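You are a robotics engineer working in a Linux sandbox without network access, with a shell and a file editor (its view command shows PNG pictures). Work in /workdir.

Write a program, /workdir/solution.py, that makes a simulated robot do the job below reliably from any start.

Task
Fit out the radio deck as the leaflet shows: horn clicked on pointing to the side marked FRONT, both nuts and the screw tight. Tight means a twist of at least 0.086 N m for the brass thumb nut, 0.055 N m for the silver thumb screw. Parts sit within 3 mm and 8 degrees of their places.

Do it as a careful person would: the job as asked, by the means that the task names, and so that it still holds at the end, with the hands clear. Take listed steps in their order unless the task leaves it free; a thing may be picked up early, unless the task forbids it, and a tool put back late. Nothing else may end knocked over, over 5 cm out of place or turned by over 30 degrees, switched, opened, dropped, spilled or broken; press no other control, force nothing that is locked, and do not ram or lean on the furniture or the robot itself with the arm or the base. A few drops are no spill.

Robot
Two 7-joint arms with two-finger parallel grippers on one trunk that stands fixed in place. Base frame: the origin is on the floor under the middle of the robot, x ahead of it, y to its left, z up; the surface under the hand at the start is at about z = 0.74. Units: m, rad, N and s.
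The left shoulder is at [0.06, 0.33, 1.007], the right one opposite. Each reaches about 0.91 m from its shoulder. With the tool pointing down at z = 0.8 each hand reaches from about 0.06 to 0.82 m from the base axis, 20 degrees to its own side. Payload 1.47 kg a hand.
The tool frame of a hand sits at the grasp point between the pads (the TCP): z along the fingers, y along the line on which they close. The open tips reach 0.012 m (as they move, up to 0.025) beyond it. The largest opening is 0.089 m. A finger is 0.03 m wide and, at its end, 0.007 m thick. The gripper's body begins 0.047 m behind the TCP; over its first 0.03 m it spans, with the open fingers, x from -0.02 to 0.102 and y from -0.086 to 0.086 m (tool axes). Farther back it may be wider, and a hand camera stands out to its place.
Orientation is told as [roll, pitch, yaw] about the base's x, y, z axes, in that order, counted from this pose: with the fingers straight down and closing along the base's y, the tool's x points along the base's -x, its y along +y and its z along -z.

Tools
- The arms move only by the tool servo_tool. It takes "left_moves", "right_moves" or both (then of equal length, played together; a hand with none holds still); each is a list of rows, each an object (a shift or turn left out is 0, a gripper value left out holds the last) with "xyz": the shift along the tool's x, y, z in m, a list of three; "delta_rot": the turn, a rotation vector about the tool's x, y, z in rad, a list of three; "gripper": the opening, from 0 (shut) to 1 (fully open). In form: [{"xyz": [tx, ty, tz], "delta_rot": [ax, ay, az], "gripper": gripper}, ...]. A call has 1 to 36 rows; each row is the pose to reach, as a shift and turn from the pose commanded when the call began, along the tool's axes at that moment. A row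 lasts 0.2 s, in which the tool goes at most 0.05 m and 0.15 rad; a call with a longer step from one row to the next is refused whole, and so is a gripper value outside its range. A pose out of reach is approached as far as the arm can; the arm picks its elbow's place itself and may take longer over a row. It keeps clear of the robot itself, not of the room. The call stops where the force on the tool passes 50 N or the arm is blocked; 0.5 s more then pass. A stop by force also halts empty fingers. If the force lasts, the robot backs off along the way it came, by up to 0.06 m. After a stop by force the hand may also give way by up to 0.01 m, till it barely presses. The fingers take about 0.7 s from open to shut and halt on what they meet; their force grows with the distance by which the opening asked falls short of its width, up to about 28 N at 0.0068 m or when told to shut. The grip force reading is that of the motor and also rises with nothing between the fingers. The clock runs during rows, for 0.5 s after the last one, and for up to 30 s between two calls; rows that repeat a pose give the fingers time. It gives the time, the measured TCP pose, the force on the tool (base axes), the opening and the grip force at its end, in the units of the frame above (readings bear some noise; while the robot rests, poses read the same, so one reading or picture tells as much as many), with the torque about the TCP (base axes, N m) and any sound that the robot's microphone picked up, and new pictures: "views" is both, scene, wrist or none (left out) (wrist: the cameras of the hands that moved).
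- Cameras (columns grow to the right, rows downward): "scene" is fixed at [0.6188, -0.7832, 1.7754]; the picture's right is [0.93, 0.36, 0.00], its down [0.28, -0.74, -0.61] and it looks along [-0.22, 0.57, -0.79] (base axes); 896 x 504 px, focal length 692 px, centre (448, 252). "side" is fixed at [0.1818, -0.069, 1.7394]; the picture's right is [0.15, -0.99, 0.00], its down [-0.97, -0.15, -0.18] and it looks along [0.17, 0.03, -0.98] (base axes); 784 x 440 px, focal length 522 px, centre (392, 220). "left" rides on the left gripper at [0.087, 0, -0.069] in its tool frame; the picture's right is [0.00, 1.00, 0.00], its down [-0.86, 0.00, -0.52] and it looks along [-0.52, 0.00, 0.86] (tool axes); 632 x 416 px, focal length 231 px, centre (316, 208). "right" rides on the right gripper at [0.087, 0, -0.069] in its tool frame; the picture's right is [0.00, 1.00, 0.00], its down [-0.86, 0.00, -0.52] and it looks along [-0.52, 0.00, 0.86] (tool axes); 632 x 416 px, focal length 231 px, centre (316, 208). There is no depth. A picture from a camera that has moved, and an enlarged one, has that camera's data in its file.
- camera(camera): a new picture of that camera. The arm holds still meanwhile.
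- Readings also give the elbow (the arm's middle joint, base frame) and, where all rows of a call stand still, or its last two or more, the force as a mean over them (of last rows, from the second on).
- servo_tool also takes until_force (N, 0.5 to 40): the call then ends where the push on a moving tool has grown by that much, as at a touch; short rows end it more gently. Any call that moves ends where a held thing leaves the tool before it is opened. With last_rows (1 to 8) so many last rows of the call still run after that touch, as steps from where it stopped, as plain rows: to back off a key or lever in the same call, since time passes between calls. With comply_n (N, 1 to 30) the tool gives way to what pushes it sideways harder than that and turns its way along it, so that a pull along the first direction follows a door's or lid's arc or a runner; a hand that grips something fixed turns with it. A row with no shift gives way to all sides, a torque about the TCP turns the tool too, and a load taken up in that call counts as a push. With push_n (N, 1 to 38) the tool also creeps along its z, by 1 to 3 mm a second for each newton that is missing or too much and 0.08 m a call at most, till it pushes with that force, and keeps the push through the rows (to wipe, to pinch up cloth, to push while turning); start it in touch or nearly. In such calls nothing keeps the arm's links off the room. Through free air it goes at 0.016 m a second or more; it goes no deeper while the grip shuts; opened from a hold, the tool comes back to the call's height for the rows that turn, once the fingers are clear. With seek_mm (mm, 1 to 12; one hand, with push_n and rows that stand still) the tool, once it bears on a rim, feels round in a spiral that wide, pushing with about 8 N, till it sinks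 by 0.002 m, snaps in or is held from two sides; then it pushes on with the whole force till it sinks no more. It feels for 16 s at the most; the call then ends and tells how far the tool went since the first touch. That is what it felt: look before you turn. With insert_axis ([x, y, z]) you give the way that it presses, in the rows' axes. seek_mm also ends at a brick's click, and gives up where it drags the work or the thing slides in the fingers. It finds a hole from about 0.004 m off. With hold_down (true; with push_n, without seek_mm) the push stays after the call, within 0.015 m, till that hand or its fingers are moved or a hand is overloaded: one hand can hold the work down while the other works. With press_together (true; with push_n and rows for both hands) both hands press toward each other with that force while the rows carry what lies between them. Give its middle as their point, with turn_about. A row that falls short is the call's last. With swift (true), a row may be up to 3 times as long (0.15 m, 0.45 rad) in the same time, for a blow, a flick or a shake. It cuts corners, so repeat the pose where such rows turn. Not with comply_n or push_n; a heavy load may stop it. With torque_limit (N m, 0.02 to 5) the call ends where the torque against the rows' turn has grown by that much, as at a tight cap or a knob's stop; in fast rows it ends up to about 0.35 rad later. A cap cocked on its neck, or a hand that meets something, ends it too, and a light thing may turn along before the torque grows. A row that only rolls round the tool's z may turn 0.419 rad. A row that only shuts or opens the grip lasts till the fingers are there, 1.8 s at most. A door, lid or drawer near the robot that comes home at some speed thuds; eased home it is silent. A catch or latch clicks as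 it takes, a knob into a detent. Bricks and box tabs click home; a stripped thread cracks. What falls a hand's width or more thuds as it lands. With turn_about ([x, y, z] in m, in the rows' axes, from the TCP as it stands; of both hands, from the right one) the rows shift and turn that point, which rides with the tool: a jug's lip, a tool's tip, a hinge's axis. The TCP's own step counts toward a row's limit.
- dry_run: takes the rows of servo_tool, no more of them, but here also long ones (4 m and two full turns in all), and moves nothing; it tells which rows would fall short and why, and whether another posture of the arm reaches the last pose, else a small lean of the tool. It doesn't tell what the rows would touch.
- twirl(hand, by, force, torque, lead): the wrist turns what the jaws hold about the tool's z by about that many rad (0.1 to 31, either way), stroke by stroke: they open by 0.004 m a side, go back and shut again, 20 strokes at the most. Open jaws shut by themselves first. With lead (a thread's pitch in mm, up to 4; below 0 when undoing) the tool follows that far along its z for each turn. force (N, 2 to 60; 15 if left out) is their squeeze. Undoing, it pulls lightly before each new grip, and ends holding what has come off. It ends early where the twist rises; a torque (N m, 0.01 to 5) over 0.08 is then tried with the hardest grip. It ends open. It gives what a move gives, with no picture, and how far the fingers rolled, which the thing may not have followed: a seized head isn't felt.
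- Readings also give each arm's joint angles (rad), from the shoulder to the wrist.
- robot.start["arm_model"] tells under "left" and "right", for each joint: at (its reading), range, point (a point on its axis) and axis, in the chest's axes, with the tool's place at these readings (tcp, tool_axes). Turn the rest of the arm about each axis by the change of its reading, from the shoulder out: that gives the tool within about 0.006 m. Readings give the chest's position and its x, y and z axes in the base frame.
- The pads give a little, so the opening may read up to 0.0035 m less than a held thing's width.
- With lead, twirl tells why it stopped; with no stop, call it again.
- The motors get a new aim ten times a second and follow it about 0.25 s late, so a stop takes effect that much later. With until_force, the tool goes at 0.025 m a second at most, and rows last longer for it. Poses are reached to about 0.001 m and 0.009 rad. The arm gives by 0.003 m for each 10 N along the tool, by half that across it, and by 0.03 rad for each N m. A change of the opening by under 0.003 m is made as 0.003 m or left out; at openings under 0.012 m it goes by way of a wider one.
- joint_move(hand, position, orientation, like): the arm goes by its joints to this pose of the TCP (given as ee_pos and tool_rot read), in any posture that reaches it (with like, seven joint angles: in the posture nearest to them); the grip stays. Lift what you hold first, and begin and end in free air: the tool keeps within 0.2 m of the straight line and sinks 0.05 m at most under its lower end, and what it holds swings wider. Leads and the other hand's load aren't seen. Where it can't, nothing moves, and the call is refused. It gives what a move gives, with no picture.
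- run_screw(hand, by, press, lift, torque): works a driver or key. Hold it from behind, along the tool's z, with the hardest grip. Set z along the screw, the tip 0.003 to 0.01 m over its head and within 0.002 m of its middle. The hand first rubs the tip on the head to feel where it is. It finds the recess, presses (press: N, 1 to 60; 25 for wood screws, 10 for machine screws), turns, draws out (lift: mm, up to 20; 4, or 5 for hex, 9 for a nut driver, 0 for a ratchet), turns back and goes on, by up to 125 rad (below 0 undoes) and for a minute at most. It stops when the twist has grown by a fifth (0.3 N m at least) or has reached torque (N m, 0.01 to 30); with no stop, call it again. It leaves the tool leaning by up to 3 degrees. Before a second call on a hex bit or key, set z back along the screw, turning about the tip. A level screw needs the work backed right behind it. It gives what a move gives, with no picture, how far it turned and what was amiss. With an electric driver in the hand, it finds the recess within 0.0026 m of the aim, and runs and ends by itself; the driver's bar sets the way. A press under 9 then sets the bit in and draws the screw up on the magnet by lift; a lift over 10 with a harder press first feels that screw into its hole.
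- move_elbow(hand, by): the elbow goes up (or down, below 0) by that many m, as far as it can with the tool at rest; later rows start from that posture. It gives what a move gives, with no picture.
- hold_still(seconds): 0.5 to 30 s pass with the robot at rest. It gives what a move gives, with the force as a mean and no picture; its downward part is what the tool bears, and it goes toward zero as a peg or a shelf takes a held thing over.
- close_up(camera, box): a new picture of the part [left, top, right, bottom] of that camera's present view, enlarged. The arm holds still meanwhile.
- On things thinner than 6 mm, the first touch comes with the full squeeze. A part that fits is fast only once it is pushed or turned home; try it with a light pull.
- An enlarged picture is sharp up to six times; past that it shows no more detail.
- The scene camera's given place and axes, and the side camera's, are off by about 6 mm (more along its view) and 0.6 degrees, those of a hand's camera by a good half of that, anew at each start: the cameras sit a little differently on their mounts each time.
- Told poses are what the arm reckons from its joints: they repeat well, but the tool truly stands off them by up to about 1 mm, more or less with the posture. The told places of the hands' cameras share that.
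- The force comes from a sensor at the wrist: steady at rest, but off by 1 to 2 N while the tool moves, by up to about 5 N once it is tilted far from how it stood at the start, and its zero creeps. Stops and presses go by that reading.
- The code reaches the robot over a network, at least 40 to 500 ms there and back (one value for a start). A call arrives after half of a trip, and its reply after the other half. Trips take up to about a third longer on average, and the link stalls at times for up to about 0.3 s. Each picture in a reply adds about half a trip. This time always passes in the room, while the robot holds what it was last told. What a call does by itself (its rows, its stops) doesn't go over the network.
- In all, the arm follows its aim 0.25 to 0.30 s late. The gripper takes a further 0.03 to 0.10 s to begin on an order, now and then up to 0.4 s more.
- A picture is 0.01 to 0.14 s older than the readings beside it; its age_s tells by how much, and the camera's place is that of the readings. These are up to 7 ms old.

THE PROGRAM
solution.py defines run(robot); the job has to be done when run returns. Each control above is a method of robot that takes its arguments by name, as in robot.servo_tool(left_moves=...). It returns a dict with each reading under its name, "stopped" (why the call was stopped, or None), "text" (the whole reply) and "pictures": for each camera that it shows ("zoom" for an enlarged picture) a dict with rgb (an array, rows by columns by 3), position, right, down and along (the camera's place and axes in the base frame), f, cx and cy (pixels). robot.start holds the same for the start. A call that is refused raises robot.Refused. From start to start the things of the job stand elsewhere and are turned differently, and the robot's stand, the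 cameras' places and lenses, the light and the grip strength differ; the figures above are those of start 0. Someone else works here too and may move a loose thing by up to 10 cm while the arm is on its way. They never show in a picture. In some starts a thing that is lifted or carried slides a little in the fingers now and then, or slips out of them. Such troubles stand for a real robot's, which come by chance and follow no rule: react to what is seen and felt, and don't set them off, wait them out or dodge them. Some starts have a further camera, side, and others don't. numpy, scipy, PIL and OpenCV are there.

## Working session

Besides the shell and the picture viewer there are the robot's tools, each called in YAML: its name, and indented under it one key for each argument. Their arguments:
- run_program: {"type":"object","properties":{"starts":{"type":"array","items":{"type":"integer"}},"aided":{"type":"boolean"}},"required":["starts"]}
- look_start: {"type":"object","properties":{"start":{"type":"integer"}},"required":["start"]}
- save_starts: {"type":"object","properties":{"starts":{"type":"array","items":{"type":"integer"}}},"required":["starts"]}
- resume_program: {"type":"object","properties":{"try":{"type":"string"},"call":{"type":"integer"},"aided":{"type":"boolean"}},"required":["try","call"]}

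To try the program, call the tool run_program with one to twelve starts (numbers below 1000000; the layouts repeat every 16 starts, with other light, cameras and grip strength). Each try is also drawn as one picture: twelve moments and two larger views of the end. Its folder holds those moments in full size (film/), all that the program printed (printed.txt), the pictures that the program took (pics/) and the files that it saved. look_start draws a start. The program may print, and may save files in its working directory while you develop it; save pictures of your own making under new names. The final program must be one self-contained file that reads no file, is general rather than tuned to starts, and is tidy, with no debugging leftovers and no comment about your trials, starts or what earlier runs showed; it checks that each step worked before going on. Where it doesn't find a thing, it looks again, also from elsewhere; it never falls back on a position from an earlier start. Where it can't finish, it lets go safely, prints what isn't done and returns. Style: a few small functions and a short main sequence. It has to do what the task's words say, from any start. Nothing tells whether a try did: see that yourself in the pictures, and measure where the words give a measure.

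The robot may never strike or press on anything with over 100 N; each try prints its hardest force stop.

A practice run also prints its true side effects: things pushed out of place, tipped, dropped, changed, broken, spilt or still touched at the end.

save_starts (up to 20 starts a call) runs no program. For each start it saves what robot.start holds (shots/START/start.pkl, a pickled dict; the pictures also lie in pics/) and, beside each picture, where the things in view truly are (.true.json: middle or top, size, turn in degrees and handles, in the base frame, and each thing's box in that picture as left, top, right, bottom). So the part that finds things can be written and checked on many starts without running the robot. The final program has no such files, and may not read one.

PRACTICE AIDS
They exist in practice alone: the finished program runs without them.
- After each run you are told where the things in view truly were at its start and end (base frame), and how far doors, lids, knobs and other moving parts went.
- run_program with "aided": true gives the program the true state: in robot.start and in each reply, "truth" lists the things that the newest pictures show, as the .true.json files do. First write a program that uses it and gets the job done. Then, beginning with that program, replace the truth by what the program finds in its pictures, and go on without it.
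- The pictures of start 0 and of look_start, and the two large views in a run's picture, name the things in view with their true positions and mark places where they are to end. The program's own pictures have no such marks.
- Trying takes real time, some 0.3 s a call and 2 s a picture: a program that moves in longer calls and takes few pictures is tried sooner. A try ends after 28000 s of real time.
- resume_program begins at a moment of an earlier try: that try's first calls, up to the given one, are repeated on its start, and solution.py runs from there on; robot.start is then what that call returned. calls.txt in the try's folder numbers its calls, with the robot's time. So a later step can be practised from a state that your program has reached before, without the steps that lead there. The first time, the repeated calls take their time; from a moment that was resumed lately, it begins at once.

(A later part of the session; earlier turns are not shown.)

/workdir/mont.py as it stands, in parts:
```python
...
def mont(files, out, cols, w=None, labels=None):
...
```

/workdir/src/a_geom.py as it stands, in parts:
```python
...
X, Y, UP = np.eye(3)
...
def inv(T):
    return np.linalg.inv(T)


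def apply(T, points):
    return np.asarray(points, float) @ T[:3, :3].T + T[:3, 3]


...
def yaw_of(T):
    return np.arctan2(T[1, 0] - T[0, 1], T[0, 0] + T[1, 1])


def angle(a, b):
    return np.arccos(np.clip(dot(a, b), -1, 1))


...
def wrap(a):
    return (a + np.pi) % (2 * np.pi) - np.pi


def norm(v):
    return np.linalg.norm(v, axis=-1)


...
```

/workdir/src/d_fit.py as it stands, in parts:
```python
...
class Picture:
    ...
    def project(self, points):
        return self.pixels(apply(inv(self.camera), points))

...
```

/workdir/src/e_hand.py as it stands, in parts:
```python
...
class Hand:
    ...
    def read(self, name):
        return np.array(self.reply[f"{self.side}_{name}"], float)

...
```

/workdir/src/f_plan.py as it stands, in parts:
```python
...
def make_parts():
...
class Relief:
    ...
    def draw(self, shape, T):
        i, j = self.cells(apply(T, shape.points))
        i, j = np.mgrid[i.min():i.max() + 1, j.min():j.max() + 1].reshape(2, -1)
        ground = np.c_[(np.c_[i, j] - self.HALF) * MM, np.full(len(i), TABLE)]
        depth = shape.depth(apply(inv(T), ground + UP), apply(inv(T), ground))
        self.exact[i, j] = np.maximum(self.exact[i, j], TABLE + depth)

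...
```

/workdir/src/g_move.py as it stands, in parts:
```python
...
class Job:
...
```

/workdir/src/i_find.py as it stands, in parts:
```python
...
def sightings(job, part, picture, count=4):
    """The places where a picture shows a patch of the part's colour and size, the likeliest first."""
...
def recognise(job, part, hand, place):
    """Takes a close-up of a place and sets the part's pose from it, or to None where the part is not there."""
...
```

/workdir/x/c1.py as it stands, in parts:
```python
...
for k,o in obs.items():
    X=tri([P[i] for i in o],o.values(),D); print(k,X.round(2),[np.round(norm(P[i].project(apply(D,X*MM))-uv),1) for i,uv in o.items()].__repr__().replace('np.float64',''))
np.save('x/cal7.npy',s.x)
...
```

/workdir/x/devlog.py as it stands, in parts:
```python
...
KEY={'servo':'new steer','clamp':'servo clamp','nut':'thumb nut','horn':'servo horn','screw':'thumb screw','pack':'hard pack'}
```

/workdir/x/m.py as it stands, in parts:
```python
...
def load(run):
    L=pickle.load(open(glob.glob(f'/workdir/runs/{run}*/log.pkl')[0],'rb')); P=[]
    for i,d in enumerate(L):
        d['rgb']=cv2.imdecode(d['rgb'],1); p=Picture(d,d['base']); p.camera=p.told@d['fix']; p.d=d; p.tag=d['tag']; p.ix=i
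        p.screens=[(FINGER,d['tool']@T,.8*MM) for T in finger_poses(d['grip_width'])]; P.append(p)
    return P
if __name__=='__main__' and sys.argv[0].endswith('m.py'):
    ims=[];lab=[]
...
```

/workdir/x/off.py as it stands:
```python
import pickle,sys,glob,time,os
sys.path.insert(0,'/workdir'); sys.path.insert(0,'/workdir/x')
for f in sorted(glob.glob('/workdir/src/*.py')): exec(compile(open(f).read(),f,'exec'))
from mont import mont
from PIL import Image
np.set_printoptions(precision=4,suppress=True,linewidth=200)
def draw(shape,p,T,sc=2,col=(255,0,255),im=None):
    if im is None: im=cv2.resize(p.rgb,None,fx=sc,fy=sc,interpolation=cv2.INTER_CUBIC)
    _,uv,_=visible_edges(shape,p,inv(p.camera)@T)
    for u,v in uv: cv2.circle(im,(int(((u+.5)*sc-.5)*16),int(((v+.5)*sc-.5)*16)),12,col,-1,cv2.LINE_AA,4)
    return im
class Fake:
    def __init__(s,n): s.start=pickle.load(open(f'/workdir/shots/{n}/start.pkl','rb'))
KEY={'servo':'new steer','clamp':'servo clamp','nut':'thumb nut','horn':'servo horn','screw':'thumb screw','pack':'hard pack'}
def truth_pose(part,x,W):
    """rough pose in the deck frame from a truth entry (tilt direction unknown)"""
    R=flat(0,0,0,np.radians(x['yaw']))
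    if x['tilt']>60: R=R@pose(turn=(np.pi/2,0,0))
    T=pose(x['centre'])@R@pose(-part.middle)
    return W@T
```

run_program:
  starts: [0,1,2,5,7,9,10,14]
  aided: true

```text
start 0: the program ran to its end; ended at 128 s after 83 calls; force stops 0; side effects: none; picture: runs/008_start0/film.png
truly, at the start (base frame, m): new steering servo middle [0.325, -0.147, 0.766], turned -177.0 degrees; blue servo clamp middle [0.505, 0.166, 0.76], turned -90.0 degrees; yellow hard pack middle [0.55, -0.174, 0.762], turned 82.0 degrees; brass thumb nut middle [0.415, 0.22, 0.754], turned -90.0 degrees; brass thumb nut middle [0.414, 0.149, 0.754], turned 91.0 degrees; red servo horn middle [0.511, 0.085, 0.754], turned -90.0 degrees; silver thumb screw middle [0.398, -0.248, 0.756], turned 48.0 degrees; radio deck middle [0.46, -0.05, 0.778], turned -90.0 degrees; green parts board middle [0.46, -0.05, 0.749], turned -90.0 degrees; yellow tool chest middle [0.455, 0.365, 0.764], turned -90.0 degrees; radio deck leaflet middle [0.697, -0.101, 0.873], turned -90.0 degrees; beige tent roll middle [0.362, 0.37, 0.761], turned -90.0 degrees; white cool box lid middle [0.535, 0.38, 0.757], turned -90.0 degrees; red fire extinguisher middle [0.46, 0.435, 0.774], turned -90.0 degrees; green jerry can middle [0.375, 0.448, 0.774], turned -90.0 degrees
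truly, at the end (base frame, m): new steering servo middle [0.325, -0.147, 0.766], turned -177.0 degrees; blue servo clamp middle [0.505, 0.166, 0.76], turned -90.0 degrees; yellow hard pack middle [0.55, -0.174, 0.762], turned 82.0 degrees; brass thumb nut middle [0.415, 0.22, 0.754], turned -90.0 degrees; brass thumb nut middle [0.414, 0.149, 0.754], turned 91.0 degrees; red servo horn middle [0.511, 0.085, 0.754], turned -90.0 degrees; silver thumb screw middle [0.398, -0.248, 0.756], turned 48.0 degrees; red jerry can middle [0.375, 0.5, 0.774], turned -90.0 degrees; green jerry can middle [0.375, 0.448, 0.774], turned -90.0 degrees; white gas bottle middle [0.46, 0.498, 0.772], turned -90.0 degrees; red fire extinguisher middle [0.46, 0.435, 0.774], turned -90.0 degrees; beige tent roll middle [0.362, 0.37, 0.761], turned -90.0 degrees; radio deck middle [0.46, -0.05, 0.778], turned -90.0 degrees; yellow tool chest middle [0.455, 0.365, 0.764], turned -90.0 degrees; roof rack middle [0.45, 0.671, 0.785], turned -90.0 degrees; green parts board middle [0.46, -0.05, 0.749], turned -90.0 degrees
cal [38] t 62.2 p [-49.1   1.3 110.4] F [ 0.1 -0.2 -0.2] T [ 0.04  0.02 -0.01] w 0.06 0.0 q [ 1.02  0.3  -0.36  2.    0.14  0.87  2.1 ] roll -2.2 
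cal [63] t 103.5 p [-47.7  -1.2 109.2] F [ 0.  -0.3 -0.2] T [ 0.05 -0.01  0.  ] w 0.06 0.2 q [ 1.17  0.33 -0.51  2.    0.21  0.87  2.05] roll 2.2 
SNAP cal call 63
survey [67] t 111.7 p [-165.  -102.5  268.5] F [-0.4  0.  -0.3] T [ 0.01 -0.05  0.01] w 0.0887 0.0 q [ 1.09 -0.59 -0.29  2.47 -0.44  1.07  1.01] roll 0.85 
survey [79] t 127.1 p [ 165.1 -102.   267.3] F [ 0.2 -0.1  0.3] T [0.05 0.05 0.  ] w 0.0887 0.0 q [ 0.19 -0.82  0.21  2.64  0.05  1.03  0.34] roll -0.52

start 1: the program ran to its end; ended at 125 s after 80 calls; force stops 0; side effects: none; picture: runs/008_start1/film.png
truly, at the start (base frame, m): new steering servo middle [0.369, 0.139, 0.762], turned 7.0 degrees; blue servo clamp middle [0.555, 0.116, 0.76], turned -90.0 degrees; yellow hard pack middle [0.542, -0.397, 0.762], turned 30.0 degrees; brass thumb nut middle [0.436, 0.222, 0.744], turned -149.0 degrees; brass thumb nut middle [0.465, 0.115, 0.754], turned -90.0 degrees; red servo horn middle [0.538, 0.038, 0.754], turned 135.0 degrees; silver thumb screw middle [0.46, -0.24, 0.761], turned -90.0 degrees; yellow tool chest middle [0.505, 0.315, 0.764], turned -90.0 degrees; radio deck middle [0.51, -0.1, 0.778], turned -90.0 degrees; beige tent roll middle [0.412, 0.32, 0.761], turned -90.0 degrees; green parts board middle [0.51, -0.1, 0.749], turned -90.0 degrees; white cool box lid middle [0.585, 0.33, 0.757], turned -90.0 degrees; red fire extinguisher middle [0.51, 0.385, 0.774], turned -90.0 degrees; green jerry can middle [0.425, 0.398, 0.774], turned -90.0 degrees; radio deck leaflet middle [0.743, -0.083, 0.873], turned -88.0 degrees; red jerry can middle [0.425, 0.45, 0.774], turned -90.0 degrees
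truly, at the end (base frame, m): new steering servo middle [0.369, 0.139, 0.762], turned 7.0 degrees; blue servo clamp middle [0.555, 0.116, 0.76], turned -90.0 degrees; yellow hard pack middle [0.542, -0.397, 0.762], turned 30.0 degrees; brass thumb nut middle [0.436, 0.222, 0.744], turned -149.0 degrees; brass thumb nut middle [0.465, 0.115, 0.754], turned -90.0 degrees; red servo horn middle [0.538, 0.038, 0.754], turned 135.0 degrees; silver thumb screw middle [0.46, -0.24, 0.761], turned -90.0 degrees; red jerry can middle [0.425, 0.45, 0.774], turned -90.0 degrees; green jerry can middle [0.425, 0.398, 0.774], turned -90.0 degrees; white gas bottle middle [0.51, 0.448, 0.772], turned -90.0 degrees; radio deck middle [0.51, -0.1, 0.778], turned -90.0 degrees; beige tent roll middle [0.412, 0.32, 0.761], turned -90.0 degrees; roof rack middle [0.5, 0.621, 0.785], turned -90.0 degrees; red fire extinguisher middle [0.51, 0.385, 0.774], turned -90.0 degrees; green parts board middle [0.51, -0.1, 0.749], turned -90.0 degrees; beige parts board middle [0.5, 0.62, 0.749], turned -90.0 degrees
cal [35] t 60.0 p [-51.7  -0.6 108.7] F [-0.1  0.   0.1] T [ 0.   -0.02  0.  ] w 0.0601 0.1 q [ 0.78  0.33 -0.24  1.95  0.09  0.87  2.14] roll -2.21 
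cal [61] t 102.6 p [-50.   -0.  107.9] F [ 0.  -0.3  0.2] T [0.04 0.   0.  ] w 0.0601 0.1 q [ 1.08  0.55 -0.46  1.67  0.28  0.99  2.03] roll 2.2 
SNAP cal call 61
survey [64] t 109.7 p [-165.  -102.6  268.4] F [0.1 0.3 0.3] T [-0.04  0.02  0.  ] w 0.0887 0.0 q [ 1.15 -0.33 -0.37  2.26 -0.39  1.    0.97] roll 0.86 
survey [77] t 124.7 p [ 165.1 -102.3  267.3] F [-0.6  0.4 -0.3] T [-0.06 -0.1   0.  ] w 0.0887 0.1 q [-0.07 -0.68  0.24  2.56  0.13  0.95  0.08] roll -0.25

start 2: the program ran to its end; ended at 148 s after 84 calls; force stops 0; side effects: none; picture: runs/008_start2/film.png
truly, at the start (base frame, m): new steering servo middle [0.708, 0.004, 0.772], turned 113.0 degrees; blue servo clamp middle [0.655, 0.166, 0.76], turned -90.0 degrees; yellow hard pack middle [0.476, -0.071, 0.759], turned 23.0 degrees; brass thumb nut middle [0.565, 0.22, 0.754], turned -90.0 degrees; brass thumb nut middle [0.565, 0.165, 0.754], turned -90.0 degrees; red servo horn middle [0.661, 0.085, 0.754], turned -90.0 degrees; silver thumb screw middle [0.581, -0.234, 0.756], turned -23.0 degrees; radio deck middle [0.61, -0.05, 0.778], turned -90.0 degrees; green parts board middle [0.61, -0.05, 0.749], turned -90.0 degrees; beige tent roll middle [0.512, 0.37, 0.761], turned -90.0 degrees
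truly, at the end (base frame, m): new steering servo middle [0.708, 0.004, 0.772], turned 113.0 degrees; blue servo clamp middle [0.655, 0.166, 0.76], turned -90.0 degrees; yellow hard pack middle [0.476, -0.071, 0.759], turned 23.0 degrees; brass thumb nut middle [0.565, 0.22, 0.754], turned -90.0 degrees; brass thumb nut middle [0.565, 0.165, 0.754], turned -90.0 degrees; red servo horn middle [0.661, 0.085, 0.754], turned -90.0 degrees; silver thumb screw middle [0.581, -0.234, 0.756], turned -23.0 degrees; red jerry can middle [0.525, 0.5, 0.774], turned -90.0 degrees; radio deck middle [0.61, -0.05, 0.778], turned -90.0 degrees; green jerry can middle [0.525, 0.448, 0.774], turned -90.0 degrees; green parts board middle [0.61, -0.05, 0.749], turned -90.0 degrees; beige tent roll middle [0.512, 0.37, 0.761], turned -90.0 degrees; white gas bottle middle [0.61, 0.498, 0.772], turned -90.0 degrees; red fire extinguisher middle [0.61, 0.435, 0.774], turned -90.0 degrees; yellow tool chest middle [0.605, 0.365, 0.764], turned -90.0 degrees; roof rack middle [0.6, 0.671, 0.785], turned -90.0 degrees
cal [38] t 70.3 p [-50.9  -0.3 111.1] F [-0.1  0.1  0.2] T [ 0.01 -0.01 -0.02] w 0.0599 0.2 q [ 0.93  0.77 -0.57  1.35  0.43  1.14  1.97] roll -2.2 
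cal [64] t 118.9 p [-49.8   1.  111.3] F [-0.4 -0.4  0.1] T [ 0.06 -0.06  0.01] w 0.0599 0.0 q [ 0.73  0.71 -0.26  1.36  0.19  1.09  2.1 ] roll 2.2 
SNAP cal call 64
survey [67] t 127.5 p [-164.9 -102.5  268.7] F [-0.1 -0.2 -0.3] T [ 0.02 -0.03  0.01] w 0.0887 0.1 q [ 0.68 -0.13 -0.17  2.11 -0.21  0.91  0.62] roll 0.6 
survey [81] t 146.7 p [ 165.1 -102.4  267.3] F [-0.2 -0.2 -0.2] T [ 0.04 -0.02  0.  ] w 0.0887 0.1 q [ 0.14 -0.27  0.13  2.26 -0.06  0.85  0.31] roll -0.35

start 5: the program ran to its end; ended at 141 s after 83 calls; force stops 0; side effects: none; picture: runs/008_start5/film.png
truly, at the start (base frame, m): new steering servo middle [0.509, 0.248, 0.772], turned 154.0 degrees; blue servo clamp middle [0.505, 0.166, 0.76], turned -90.0 degrees; yellow hard pack middle [0.369, -0.274, 0.762], turned -52.0 degrees; brass thumb nut middle [0.299, 0.243, 0.744], turned 130.0 degrees; brass thumb nut middle [0.415, 0.165, 0.754], turned -90.0 degrees; red servo horn middle [0.498, 0.089, 0.755], turned 133.0 degrees; silver thumb screw middle [0.41, -0.19, 0.761], turned -90.0 degrees; radio deck middle [0.46, -0.05, 0.778], turned -90.0 degrees; yellow tool chest middle [0.455, 0.365, 0.764], turned -90.0 degrees; beige tent roll middle [0.362, 0.37, 0.761], turned -90.0 degrees; green parts board middle [0.46, -0.05, 0.749], turned -90.0 degrees; white cool box lid middle [0.535, 0.38, 0.757], turned -90.0 degrees; red fire extinguisher middle [0.46, 0.435, 0.774], turned -90.0 degrees; green jerry can middle [0.375, 0.448, 0.774], turned -90.0 degrees; radio deck leaflet middle [0.69, -0.033, 0.873], turned -91.0 degrees; white gas bottle middle [0.46, 0.498, 0.772], turned -90.0 degrees
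truly, at the end (base frame, m): new steering servo middle [0.509, 0.248, 0.772], turned 154.0 degrees; blue servo clamp middle [0.505, 0.166, 0.76], turned -90.0 degrees; yellow hard pack middle [0.369, -0.274, 0.762], turned -52.0 degrees; brass thumb nut middle [0.299, 0.243, 0.744], turned 130.0 degrees; brass thumb nut middle [0.415, 0.165, 0.754], turned -90.0 degrees; red servo horn middle [0.498, 0.089, 0.755], turned 133.0 degrees; silver thumb screw middle [0.41, -0.19, 0.761], turned -90.0 degrees; red jerry can middle [0.375, 0.5, 0.774], turned -90.0 degrees; green jerry can middle [0.375, 0.448, 0.774], turned -90.0 degrees; white gas bottle middle [0.46, 0.498, 0.772], turned -90.0 degrees; red fire extinguisher middle [0.46, 0.435, 0.774], turned -90.0 degrees; beige tent roll middle [0.362, 0.37, 0.761], turned -90.0 degrees; radio deck middle [0.46, -0.05, 0.778], turned -90.0 degrees; yellow tool chest middle [0.455, 0.365, 0.764], turned -90.0 degrees; roof rack middle [0.45, 0.671, 0.785], turned -90.0 degrees; green parts board middle [0.46, -0.05, 0.749], turned -90.0 degrees
cal [37] t 66.5 p [-48.5   2.7 107.7] F [ 0.1  0.  -0.2] T [0.   0.01 0.  ] w 0.06 0.1 q [ 1.38  0.4  -0.75  1.98  0.35  0.9   1.96] roll -2.2 
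cal [62] t 112.5 p [-46.2   0.2 107.6] F [ 0.3 -0.1  0.5] T [-0.01  0.05 -0.01] w 0.06 0.1 q [ 1.24  0.35 -0.6   1.98  0.26  0.88  2.02] roll 2.2 
SNAP cal call 62
survey [66] t 121.5 p [-164.7 -102.8  268.4] F [ 0.2 -0.4  0.5] T [0.02 0.06 0.02] w 0.0888 0.0 q [ 1.23 -0.61 -0.4   2.46 -0.52  1.11  1.08] roll 0.85 
survey [80] t 140.4 p [ 165.  -102.1  267.2] F [ 0.4 -0.1 -0.1] T [0.01 0.06 0.01] w 0.0888 0.1 q [ 0.09 -0.83  0.29  2.64  0.14  1.03  0.25] roll -0.52

start 7: the program ran to its end; ended at 129 s after 82 calls; force stops 0; side effects: none; picture: runs/008_start7/film.png
truly, at the start (base frame, m): new steering servo middle [0.251, -0.126, 0.762], turned 131.0 degrees; blue servo clamp middle [0.455, 0.116, 0.76], turned -90.0 degrees; yellow hard pack middle [0.393, -0.395, 0.762], turned 150.0 degrees; brass thumb nut middle [0.365, 0.17, 0.754], turned -90.0 degrees; brass thumb nut middle [0.365, 0.115, 0.754], turned -90.0 degrees; red servo horn middle [0.461, 0.035, 0.754], turned -90.0 degrees; silver thumb screw middle [0.345, -0.245, 0.756], turned -169.0 degrees; radio deck leaflet middle [0.639, -0.102, 0.873], turned -90.0 degrees; radio deck middle [0.41, -0.1, 0.778], turned -90.0 degrees; green parts board middle [0.41, -0.1, 0.749], turned -90.0 degrees
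truly, at the end (base frame, m): new steering servo middle [0.251, -0.126, 0.762], turned 131.0 degrees; blue servo clamp middle [0.455, 0.116, 0.76], turned -90.0 degrees; yellow hard pack middle [0.393, -0.395, 0.762], turned 150.0 degrees; brass thumb nut middle [0.365, 0.17, 0.754], turned -90.0 degrees; brass thumb nut middle [0.365, 0.115, 0.754], turned -90.0 degrees; red servo horn middle [0.461, 0.035, 0.754], turned -90.0 degrees; silver thumb screw middle [0.345, -0.245, 0.756], turned -169.0 degrees; red jerry can middle [0.325, 0.45, 0.774], turned -90.0 degrees; green jerry can middle [0.325, 0.398, 0.774], turned -90.0 degrees; white gas bottle middle [0.41, 0.448, 0.772], turned -90.0 degrees; red fire extinguisher middle [0.41, 0.385, 0.774], turned -90.0 degrees; roof rack middle [0.4, 0.621, 0.785], turned -90.0 degrees; beige parts board middle [0.4, 0.62, 0.749], turned -90.0 degrees; blue cool box middle [0.485, 0.43, 0.765], turned -90.0 degrees; radio deck middle [0.41, -0.1, 0.778], turned -90.0 degrees; beige tent roll middle [0.312, 0.32, 0.761], turned -90.0 degrees
cal [36] t 61.8 p [-48.3   0.1 109.2] F [-0.2 -0.2 -0.1] T [ 0.04 -0.03  0.01] w 0.0599 0.0 q [ 0.65  0.08  0.02  2.28 -0.    0.78  2.21] roll -2.2 
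cal [61] t 104.1 p [-47.5  -1.9 108.5] F [ 0.2  0.  -0.5] T [0.01 0.02 0.  ] w 0.0599 0.1 q [ 1.28  0.32 -0.48  2.    0.19  0.87  2.07] roll 2.2 
SNAP cal call 61
survey [64] t 111.0 p [-164.9 -102.4  268.4] F [ 0.5  0.  -0.9] T [-0.01  0.04  0.03] w 0.0888 0.0 q [ 1.39 -0.58 -0.35  2.44 -0.51  1.16  1.27] roll 1.08 
survey [78] t 128.1 p [ 164.9 -102.2  267.5] F [-0.9 -0.2  0.5] T [ 0.04 -0.1   0.01] w 0.0888 0.1 q [ 0.25 -1.1   0.06  2.76 -0.04  1.18  0.29] roll -0.4

start 9: the program ran to its end; ended at 129 s after 85 calls; force stops 0; side effects: none; picture: runs/008_start9/film.png
truly, at the start (base frame, m): new steering servo middle [0.604, 0.06, 0.772], turned 170.0 degrees; blue servo clamp middle [0.755, 0.266, 0.76], turned -90.0 degrees; yellow hard pack middle [0.74, -0.201, 0.762], turned 136.0 degrees; brass thumb nut middle [0.665, 0.32, 0.754], turned -90.0 degrees; brass thumb nut middle [0.646, 0.244, 0.754], turned 170.0 degrees; red servo horn middle [0.761, 0.185, 0.754], turned -90.0 degrees; silver thumb screw middle [0.66, -0.09, 0.761], turned -90.0 degrees; red jerry can middle [0.625, 0.6, 0.774], turned -90.0 degrees; green jerry can middle [0.625, 0.548, 0.774], turned -90.0 degrees; beige tent roll middle [0.612, 0.47, 0.761], turned -90.0 degrees; radio deck middle [0.71, 0.05, 0.778], turned -90.0 degrees
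truly, at the end (base frame, m): new steering servo middle [0.604, 0.06, 0.772], turned 170.0 degrees; blue servo clamp middle [0.755, 0.266, 0.76], turned -90.0 degrees; yellow hard pack middle [0.74, -0.201, 0.762], turned 136.0 degrees; brass thumb nut middle [0.665, 0.32, 0.754], turned -90.0 degrees; brass thumb nut middle [0.646, 0.244, 0.754], turned 170.0 degrees; red servo horn middle [0.761, 0.185, 0.754], turned -90.0 degrees; silver thumb screw middle [0.66, -0.09, 0.761], turned -90.0 degrees; radio deck middle [0.71, 0.05, 0.778], turned -90.0 degrees; green parts board middle [0.71, 0.05, 0.749], turned -90.0 degrees; beige tent roll middle [0.612, 0.47, 0.761], turned -90.0 degrees; green jerry can middle [0.625, 0.548, 0.774], turned -90.0 degrees; red jerry can middle [0.625, 0.6, 0.774], turned -90.0 degrees; radio deck leaflet middle [0.944, 0.044, 0.873], turned -91.0 degrees
cal [38] t 60.4 p [ 18.9 -99.2 108. ] F [-0.1  0.  -0.1] T [ 0.   -0.02  0.  ] w 0.06 0.0 q [ 0.91  0.83 -0.52  1.24  0.41  1.18  1.99] roll -2.2 
cal [64] t 103.1 p [-56.3 -29.7 107.9] F [-0.3 -0.5 -0.3] T [ 0.07 -0.04 -0.01] w 0.06 0.1 q [ 0.64  0.82 -0.46  1.24  0.35  1.16  2.02] roll 2.21 
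SNAP cal call 64
survey [67] t 111.5 p [-165.1 -102.4  268.3] F [ 0.2 -0.3 -0.3] T [0.05 0.01 0.02] w 0.0889 0.0 q [ 0.54  0.07 -0.32  1.91 -0.05  0.88  0.25] roll 0.28 
survey [81] t 128.9 p [ 164.8 -101.9  267.7] F [-0.4 -0.2 -0.2] T [ 0.02 -0.06  0.01] w 0.0889 0.1 q [ 0.2   0.18  0.24  1.77 -0.2   0.93  0.51] roll -0.49

start 10: the program ran to its end; ended at 128 s after 82 calls; force stops 0; side effects: none; picture: runs/008_start10/film.png
truly, at the start (base frame, m): new steering servo middle [0.355, 0.208, 0.762], turned -77.0 degrees; blue servo clamp middle [0.555, 0.166, 0.76], turned -90.0 degrees; yellow hard pack middle [0.575, -0.353, 0.762], turned 158.0 degrees; brass thumb nut middle [0.476, 0.203, 0.754], turned -147.0 degrees; brass thumb nut middle [0.463, 0.123, 0.754], turned 114.0 degrees; red servo horn middle [0.541, 0.089, 0.754], turned -18.0 degrees; silver thumb screw middle [0.477, -0.175, 0.756], turned -17.0 degrees; radio deck middle [0.51, -0.05, 0.778], turned -90.0 degrees; green parts board middle [0.51, -0.05, 0.749], turned -90.0 degrees; beige tent roll middle [0.412, 0.37, 0.761], turned -90.0 degrees; yellow tool chest middle [0.505, 0.365, 0.764], turned -90.0 degrees; white cool box lid middle [0.585, 0.38, 0.757], turned -90.0 degrees; red fire extinguisher middle [0.51, 0.435, 0.774], turned -90.0 degrees; radio deck leaflet middle [0.745, -0.1, 0.873], turned -90.0 degrees; green jerry can middle [0.425, 0.448, 0.774], turned -90.0 degrees; red jerry can middle [0.425, 0.5, 0.774], turned -90.0 degrees
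truly, at the end (base frame, m): new steering servo middle [0.355, 0.208, 0.762], turned -77.0 degrees; blue servo clamp middle [0.555, 0.166, 0.76], turned -90.0 degrees; yellow hard pack middle [0.575, -0.353, 0.762], turned 158.0 degrees; brass thumb nut middle [0.476, 0.203, 0.754], turned -147.0 degrees; brass thumb nut middle [0.463, 0.123, 0.754], turned 114.0 degrees; red servo horn middle [0.541, 0.089, 0.754], turned -18.0 degrees; silver thumb screw middle [0.477, -0.175, 0.756], turned -17.0 degrees; red jerry can middle [0.425, 0.5, 0.774], turned -90.0 degrees; green jerry can middle [0.425, 0.448, 0.774], turned -90.0 degrees; beige tent roll middle [0.412, 0.37, 0.761], turned -90.0 degrees; white gas bottle middle [0.51, 0.498, 0.772], turned -90.0 degrees; red fire extinguisher middle [0.51, 0.435, 0.774], turned -90.0 degrees; radio deck middle [0.51, -0.05, 0.778], turned -90.0 degrees; green parts board middle [0.51, -0.05, 0.749], turned -90.0 degrees; yellow tool chest middle [0.505, 0.365, 0.764], turned -90.0 degrees; roof rack middle [0.5, 0.671, 0.785], turned -90.0 degrees
cal [37] t 61.8 p [-48.4  -2.2 109.2] F [ 0.  -0.6 -0.1] T [ 0.08 -0.01  0.01] w 0.06 0.1 q [ 0.97  0.43 -0.38  1.83  0.19  0.92  2.07] roll -2.2 
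cal [63] t 104.7 p [-47.3  -1.5 110.4] F [ 0.1 -0.1  0.1] T [0.01 0.02 0.  ] w 0.06 0.1 q [ 1.13  0.47 -0.56  1.81  0.3   0.94  2.01] roll 2.21 
SNAP cal call 63
survey [66] t 112.2 p [-164.9 -102.9  268.6] F [ 0.4 -0.3 -0.4] T [0.02 0.06 0.  ] w 0.0888 0.0 q [ 1.2  -0.48 -0.49  2.36 -0.49  1.03  0.95] roll 0.75 
survey [79] t 127.9 p [ 165.  -101.9  268.2] F [-0.1 -0.5  0.5] T [ 0.06 -0.01  0.02] w 0.0888 0.1 q [-0.01 -0.64  0.33  2.52  0.13  0.94  0.23] roll -0.45

start 14: the program ran to its end; ended at 155 s after 83 calls; force stops 0; side effects: none; picture: runs/008_start14/film.png
truly, at the start (base frame, m): new steering servo middle [0.249, 0.182, 0.762], turned -173.0 degrees; blue servo clamp middle [0.455, 0.166, 0.76], turned -90.0 degrees; yellow hard pack middle [0.296, -0.106, 0.762], turned 83.0 degrees; brass thumb nut middle [0.377, 0.227, 0.754], turned -63.0 degrees; brass thumb nut middle [0.376, 0.1, 0.754], turned 164.0 degrees; red servo horn middle [0.445, 0.084, 0.754], turned 154.0 degrees; silver thumb screw middle [0.36, -0.211, 0.756], turned 121.0 degrees; yellow tool chest middle [0.405, 0.365, 0.764], turned -90.0 degrees; white cool box lid middle [0.485, 0.38, 0.757], turned -90.0 degrees; red fire extinguisher middle [0.41, 0.435, 0.774], turned -90.0 degrees; beige tent roll middle [0.312, 0.37, 0.761], turned -90.0 degrees; radio deck leaflet middle [0.643, -0.096, 0.873], turned -88.0 degrees; green jerry can middle [0.325, 0.448, 0.774], turned -90.0 degrees; radio deck middle [0.41, -0.05, 0.778], turned -90.0 degrees; blue cool box middle [0.485, 0.48, 0.765], turned -90.0 degrees; white gas bottle middle [0.41, 0.498, 0.772], turned -90.0 degrees
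truly, at the end (base frame, m): new steering servo middle [0.249, 0.182, 0.762], turned -173.0 degrees; blue servo clamp middle [0.455, 0.166, 0.76], turned -90.0 degrees; yellow hard pack middle [0.296, -0.106, 0.762], turned 83.0 degrees; brass thumb nut middle [0.377, 0.227, 0.754], turned -63.0 degrees; brass thumb nut middle [0.376, 0.1, 0.754], turned 164.0 degrees; red servo horn middle [0.445, 0.084, 0.754], turned 154.0 degrees; silver thumb screw middle [0.36, -0.211, 0.756], turned 121.0 degrees; red jerry can middle [0.325, 0.5, 0.774], turned -90.0 degrees; green jerry can middle [0.325, 0.448, 0.774], turned -90.0 degrees; white gas bottle middle [0.41, 0.498, 0.772], turned -90.0 degrees; red fire extinguisher middle [0.41, 0.435, 0.774], turned -90.0 degrees; beige tent roll middle [0.312, 0.37, 0.761], turned -90.0 degrees; yellow tool chest middle [0.405, 0.365, 0.764], turned -90.0 degrees; blue cool box middle [0.485, 0.48, 0.765], turned -90.0 degrees; roof rack middle [0.4, 0.671, 0.785], turned -90.0 degrees; radio deck middle [0.41, -0.05, 0.778], turned -90.0 degrees
cal [38] t 74.4 p [-49.5   3.5 109.6] F [ 0.1  0.  -0.2] T [0.   0.02 0.01] w 0.0601 0.0 q [ 0.92  0.18 -0.17  2.15  0.04  0.81  2.17] roll -2.2 
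cal [63] t 123.6 p [-47.9  -0.4 107.8] F [0.2 0.6 0. ] T [-0.1   0.03  0.  ] w 0.0601 0.0 q [ 0.93  0.18 -0.18  2.15  0.04  0.81  2.17] roll 2.2 
SNAP cal call 63
survey [66] t 131.5 p [-164.8 -102.5  268.5] F [ 0.2  0.4 -0.3] T [-0.06  0.04  0.02] w 0.0889 0.1 q [ 1.11 -0.72 -0.19  2.55 -0.41  1.14  1.1 ] roll 0.96 
survey [80] t 152.9 p [ 165.3 -102.4  267.1] F [ 0.3  0.1 -0.4] T [-0.03  0.05  0.  ] w 0.0889 0.0 q [ 0.41 -1.    0.11  2.72 -0.05  1.15  0.49] roll -0.63
```

```bash
cd /workdir && cat > x/t3.py <<'E'
exec(open('x/m.py').read().split("if __name__")[0])
class FH:
    def __init__(s,p): s.p=p
    def picture(s,*a): return s.p
def tr(p,key):
    th=p.d['truth']; th=th if isinstance(th,list) else th['things']
    return [t for t in th if key in t['name']]
ims=[];lab=[]
for run in sys.argv[1].split(','):
    P=load(run); job=Job.__new__(Job); job.parts=make_parts(); S=None; out=[]
    for p in sorted([p for p in P if p.tag.startswith('z_')],key=lambda p:(p.d['hand'],p.f)):
        S=[s for s in P if s.tag=='survey' and s.d['hand']==p.d['hand']][0]
        k=p.tag[2:]; cand=[q for q in job.parts if k in q.name]; part=([q for q in cand if q.pose is None]+cand)[0]
        t=min(tr(S,KEY[k]),key=lambda t:norm(p.project(apply(p.d['base'],t['centre']))-p.size/2)); c=apply(p.d['base'],t['centre'])
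        part.pose=None
        pl=sightings(job,part,S); d=norm(S.project(pl)-S.project(c))*.87 if len(pl) else np.array([99])
        rank=int(d.argmin()); place=pl[rank] if d.min()<30 else c
        t0=time.time(); log=[]; fp=fit_pose
        def fit_pose(*a,**kw):
            r=fp(*a,**kw); log.append(round(r[1],2)); return r
        recognise(job,part,FH(p),place); fit_pose=fp
        if part.pose is None: out.append(f"{k} rank{rank} d{d.min():.0f} NONE {log}"); im=cv2.resize(p.rgb,None,fx=2,fy=2)
        else:
            T=inv(p.d['base'])@part.pose
            out.append(f"{k} rank{rank} d{d.min():.0f} err{((part.place-c)*1e3).round(1)} yaw{np.degrees(wrap(yaw_of(T)-np.radians(t['yaw']))):.0f} tilt{np.degrees(angle(T[:3,2],UP)):.0f}/{t['tilt']} {sorted(log)[::-1]} {time.time()-t0:.1f}s")
            im=draw(part.shape,p,part.pose)
        ims.append(Image.fromarray(im)); lab.append(run+' '+k)
    print(run); print('\n'.join('   '+o.replace('np.float64','') for o in out))
mont(ims,'v/a.png',8,240,labels=lab)
E
python x/t3.py 008_start0,008_start1,008_start2,008_start5,008_start7,008_start9,008_start10,008_start14 | tr -d '()'
```

```text
008_start0
   clamp rank0 d31 err[0.1 1.3 1.2] yaw-179 tilt0/0 [0.87, 0.87, 0.29, 0.24, 0.22, 0.21] 0.9s
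   nut rank0 d2 err[-0.   0.8  1.1] yaw0 tilt0/0 [0.98, 0.55, 0.5, 0.49, 0.49, 0.35] 0.7s
   nut rank0 d1 err[0.1 1.  1.7] yaw179 tilt4/0 [1.0, 0.6, 0.59, 0.53, 0.49, 0.48] 0.6s
   horn rank0 d9 err[ 1.1  3.  -3.1] yaw-30 tilt175/0 [0.87, 0.81, 0.53, 0.44, 0.43, 0.32] 1.7s
   pack rank0 d39 err[0.4 0.  0.2] yaw118 tilt180/0 [0.89, 0.75, 0.72, 0.53, 0.52, 0.42] 2.7s
   screw rank1 d4 err[ 0.7 -0.9  0.3] yaw179 tilt90/90 [0.89, 0.75, 0.67, 0.47, 0.43, 0.29] 0.6s
   servo rank2 d13 NONE [0.43, 0.42, 0.36, 0.37, 0.25, 0.35]
008_start1
   clamp rank1 d31 err[-0.9  1.5 -3.4] yaw-179 tilt0/0 [0.65, 0.65, 0.26, 0.25, 0.25, 0.24] 0.9s
   nut rank0 d1 err[-0.2  0.1  0.9] yaw57 tilt0/0 [0.93, 0.55, 0.54, 0.53, 0.51, 0.45] 0.6s
   nut rank0 d0 err[-0.1  0.   0.9] yaw156 tilt0/0 [1.0, 0.54, 0.52, 0.51, 0.5, 0.47] 0.7s
   servo rank0 d3 err[ 0.2 -0.   0.1] yaw0 tilt0/0 [0.77, 0.71, 0.43, 0.4, 0.36, 0.35] 2.8s
   horn rank0 d5 err[1.2 0.9 1.6] yaw2 tilt169/6 [0.86, 0.8, 0.49, 0.46, 0.37, 0.3] 1.7s
   pack rank3 d28 err[ 5.1  5.5 -7.8] yaw-0 tilt11/14 [0.6, 0.51, 0.38, 0.3, 0.29, 0.26] 3.1s
   screw rank0 d4 err[0.3 2.8 1.3] yaw-1 tilt90/90 [0.8, 0.66, 0.61, 0.53, 0.48, 0.42] 0.8s
008_start2
   pack rank1 d85 err[ 3.3 -1.3 -6.7] yaw-67 tilt175/8 [0.8, 0.73, 0.57, 0.43, 0.36, 0.33] 3.2s
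   clamp rank1 d31 err[-1.5  1.9 -4.3] yaw-179 tilt0/0 [0.64, 0.63, 0.25, 0.24, 0.22, 0.21] 0.9s
   servo rank2 d16 err[-0.3  1.1  0.2] yaw1 tilt0/0 [0.71, 0.69, 0.45, 0.43, 0.4, 0.35] 2.0s
   nut rank0 d2 err[-0.9  0.6  0.7] yaw-0 tilt0/0 [0.94, 0.56, 0.48, 0.45, 0.43, 0.33] 0.7s
   nut rank0 d2 err[-1.1  0.5  1.4] yaw-0 tilt7/0 [1.0, 0.68, 0.66, 0.6, 0.56, 0.48] 0.8s
   horn rank0 d7 err[ 0.1  1.5 -2.3] yaw-50 tilt175/0 [0.87, 0.84, 0.53, 0.45, 0.34, 0.33] 1.9s
   pack rank2 d36 err[-0.9  1.  -3.8] yaw-57 tilt175/8 [0.85, 0.84, 0.7, 0.67, 0.67, 0.47] 3.7s
   screw rank1 d3 err[1.2 2.2 0.3] yaw-69 tilt90/90 [0.94, 0.7, 0.66, 0.6, 0.58, 0.55] 0.7s
008_start5
   clamp rank1 d31 err[-1.1  1.5  1.2] yaw0 tilt0/0 [0.69, 0.64, 0.27, 0.26, 0.26, 0.24] 0.9s
   servo rank0 d5 err[-1.2  1.4  1. ] yaw0 tilt0/0 [0.93, 0.82, 0.56, 0.47, 0.46, 0.39] 2.0s
   nut rank0 d120 err[-0.9  0.9  0.9] yaw140 tilt0/0 [0.85, 0.63, 0.61, 0.55, 0.51, 0.45] 0.6s
   nut rank0 d2 err[-1.2  1.2  1.8] yaw0 tilt7/0 [1.0, 0.64, 0.62, 0.62, 0.59, 0.59] 0.7s
   horn rank0 d3 err[-1.6  1.6  1.9] yaw-0 tilt10/19 [0.89, 0.86, 0.56, 0.54, 0.37, 0.37] 1.7s
   pack rank2 d151 err[ 0.2  0.1 -0.6] yaw47 tilt180/0 [0.97, 0.97, 0.86, 0.86, 0.84, 0.73] 2.0s
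   screw rank1 d0 err[-1.  -0.1 -4.1] yaw0 tilt4/0 [0.8, 0.63, 0.61, 0.56, 0.45, 0.38] 0.9s
008_start7
   clamp rank0 d31 err[-0.1  0.7  0.9] yaw-180 tilt0/0 [0.88, 0.83, 0.29, 0.28, 0.28, 0.25] 0.9s
   nut rank0 d2 err[-0.5  0.6  1. ] yaw-0 tilt0/0 [0.93, 0.58, 0.55, 0.55, 0.53, 0.52] 0.6s
   servo rank2 d8 err[0.6 0.6 0.1] yaw0 tilt0/0 [0.81, 0.74, 0.46, 0.42, 0.37, 0.34] 2.4s
   nut rank0 d1 err[-0.6  0.6  1.7] yaw-0 tilt6/0 [1.0, 0.59, 0.58, 0.57, 0.52, 0.47] 0.7s
   horn rank0 d8 err[0.3 0.8 0.9] yaw-0 tilt5/0 [0.87, 0.86, 0.56, 0.55, 0.52, 0.36] 1.8s
   pack rank0 d36 err[0.5 0.4 0. ] yaw167 tilt180/0 [0.95, 0.91, 0.91, 0.73, 0.66, 0.41] 6.5s
   servo rank2 d49 err[-0.2 -0.3  0.3] yaw-0 tilt0/0 [0.86, 0.76, 0.49, 0.47, 0.34, 0.32] 2.6s
   screw rank1 d3 err[-0.4 -0.7  0.4] yaw-93 tilt90/90 [0.78, 0.66, 0.56, 0.56, 0.55, 0.54] 0.7s
008_start9
   clamp rank1 d32 err[ 0.7 -0.7  0.9] yaw0 tilt0/0 [0.93, 0.93, 0.24, 0.23, 0.22, 0.21] 0.8s
   servo rank0 d11 err[ 1.6 -0.5  0.6] yaw0 tilt0/0 [0.85, 0.75, 0.49, 0.47, 0.47, 0.39] 2.4s
   nut rank0 d1 err[ 0.6 -0.9  0.9] yaw0 tilt0/0 [0.98, 0.55, 0.51, 0.48, 0.46, 0.46] 0.6s
   nut rank0 d1 err[ 0.7 -0.9  1.5] yaw100 tilt4/0 [0.97, 0.7, 0.69, 0.66, 0.56, 0.55] 0.6s
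   horn rank0 d6 err[ 0.8 -0.3  0.5] yaw1 tilt0/0 [0.83, 0.83, 0.55, 0.47, 0.46, 0.41] 1.7s
   pack rank3 d25 err[-0.6  0.9 -0.4] yaw83 tilt180/0 [0.94, 0.94, 0.81, 0.47, 0.41, 0.37] 3.2s
   servo rank3 d15 err[-1.3 -0.2  0. ] yaw1 tilt0/0 [0.82, 0.72, 0.39, 0.37, 0.35, 0.29] 2.5s
   screw rank0 d1 err[-0.4  0.7  7.2] yaw0 tilt0/0 [0.93, 0.85, 0.59, 0.56, 0.45, 0.42] 0.9s
008_start10
   clamp rank1 d31 err[-0.9  1.5 -3.4] yaw-179 tilt0/0 [0.65, 0.65, 0.26, 0.25, 0.25, 0.24] 0.8s
   nut rank0 d1 err[-0.2  0.1  0.9] yaw57 tilt0/0 [0.93, 0.55, 0.54, 0.53, 0.51, 0.45] 0.6s
   nut rank0 d0 err[-0.1  0.   0.9] yaw156 tilt0/0 [1.0, 0.54, 0.52, 0.51, 0.5, 0.47] 0.6s
   servo rank0 d3 err[ 0.2 -0.   0.1] yaw0 tilt0/0 [0.77, 0.71, 0.43, 0.4, 0.36, 0.35] 2.3s
   horn rank0 d5 err[1.2 0.9 1.6] yaw2 tilt169/6 [0.86, 0.8, 0.49, 0.46, 0.37, 0.3] 1.5s
   pack rank3 d28 err[ 5.1  5.5 -7.8] yaw-0 tilt11/14 [0.6, 0.51, 0.38, 0.3, 0.29, 0.26] 2.7s
   screw rank0 d4 err[0.3 2.8 1.3] yaw-1 tilt90/90 [0.8, 0.66, 0.61, 0.53, 0.48, 0.42] 0.7s
008_start14
   clamp rank0 d31 err[-1.5  2.4 -4.4] yaw-179 tilt0/0 [0.6, 0.6, 0.22, 0.19, 0.19, 0.17] 0.9s
   servo rank0 d132 err[-0.1  0.9  1. ] yaw-0 tilt0/0 [0.8, 0.73, 0.33, 0.28, 0.28, 0.28] 2.5s
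   nut rank1 d0 err[-0.3  0.7  1.5] yaw106 tilt0/0 [1.0, 0.53, 0.5, 0.49, 0.48, 0.45] 0.7s
   nut rank0 d1 err[-0.6  0.7  1.5] yaw-27 tilt0/0 [0.89, 0.53, 0.49, 0.47, 0.46, 0.39] 0.6s
   horn rank0 d5 err[-0.1  0.7  0.9] yaw-0 tilt0/0 [0.88, 0.85, 0.49, 0.46, 0.41, 0.37] 1.6s
   pack rank3 d266 NONE [0.38, 0.5, 0.5, 0.43, 0.34, 0.35]
   screw rank2 d3 err[ 1.4 -0.5  0.9] yaw0 tilt90/90 [0.84, 0.66, 0.57, 0.56, 0.53, 0.47] 0.8s
```

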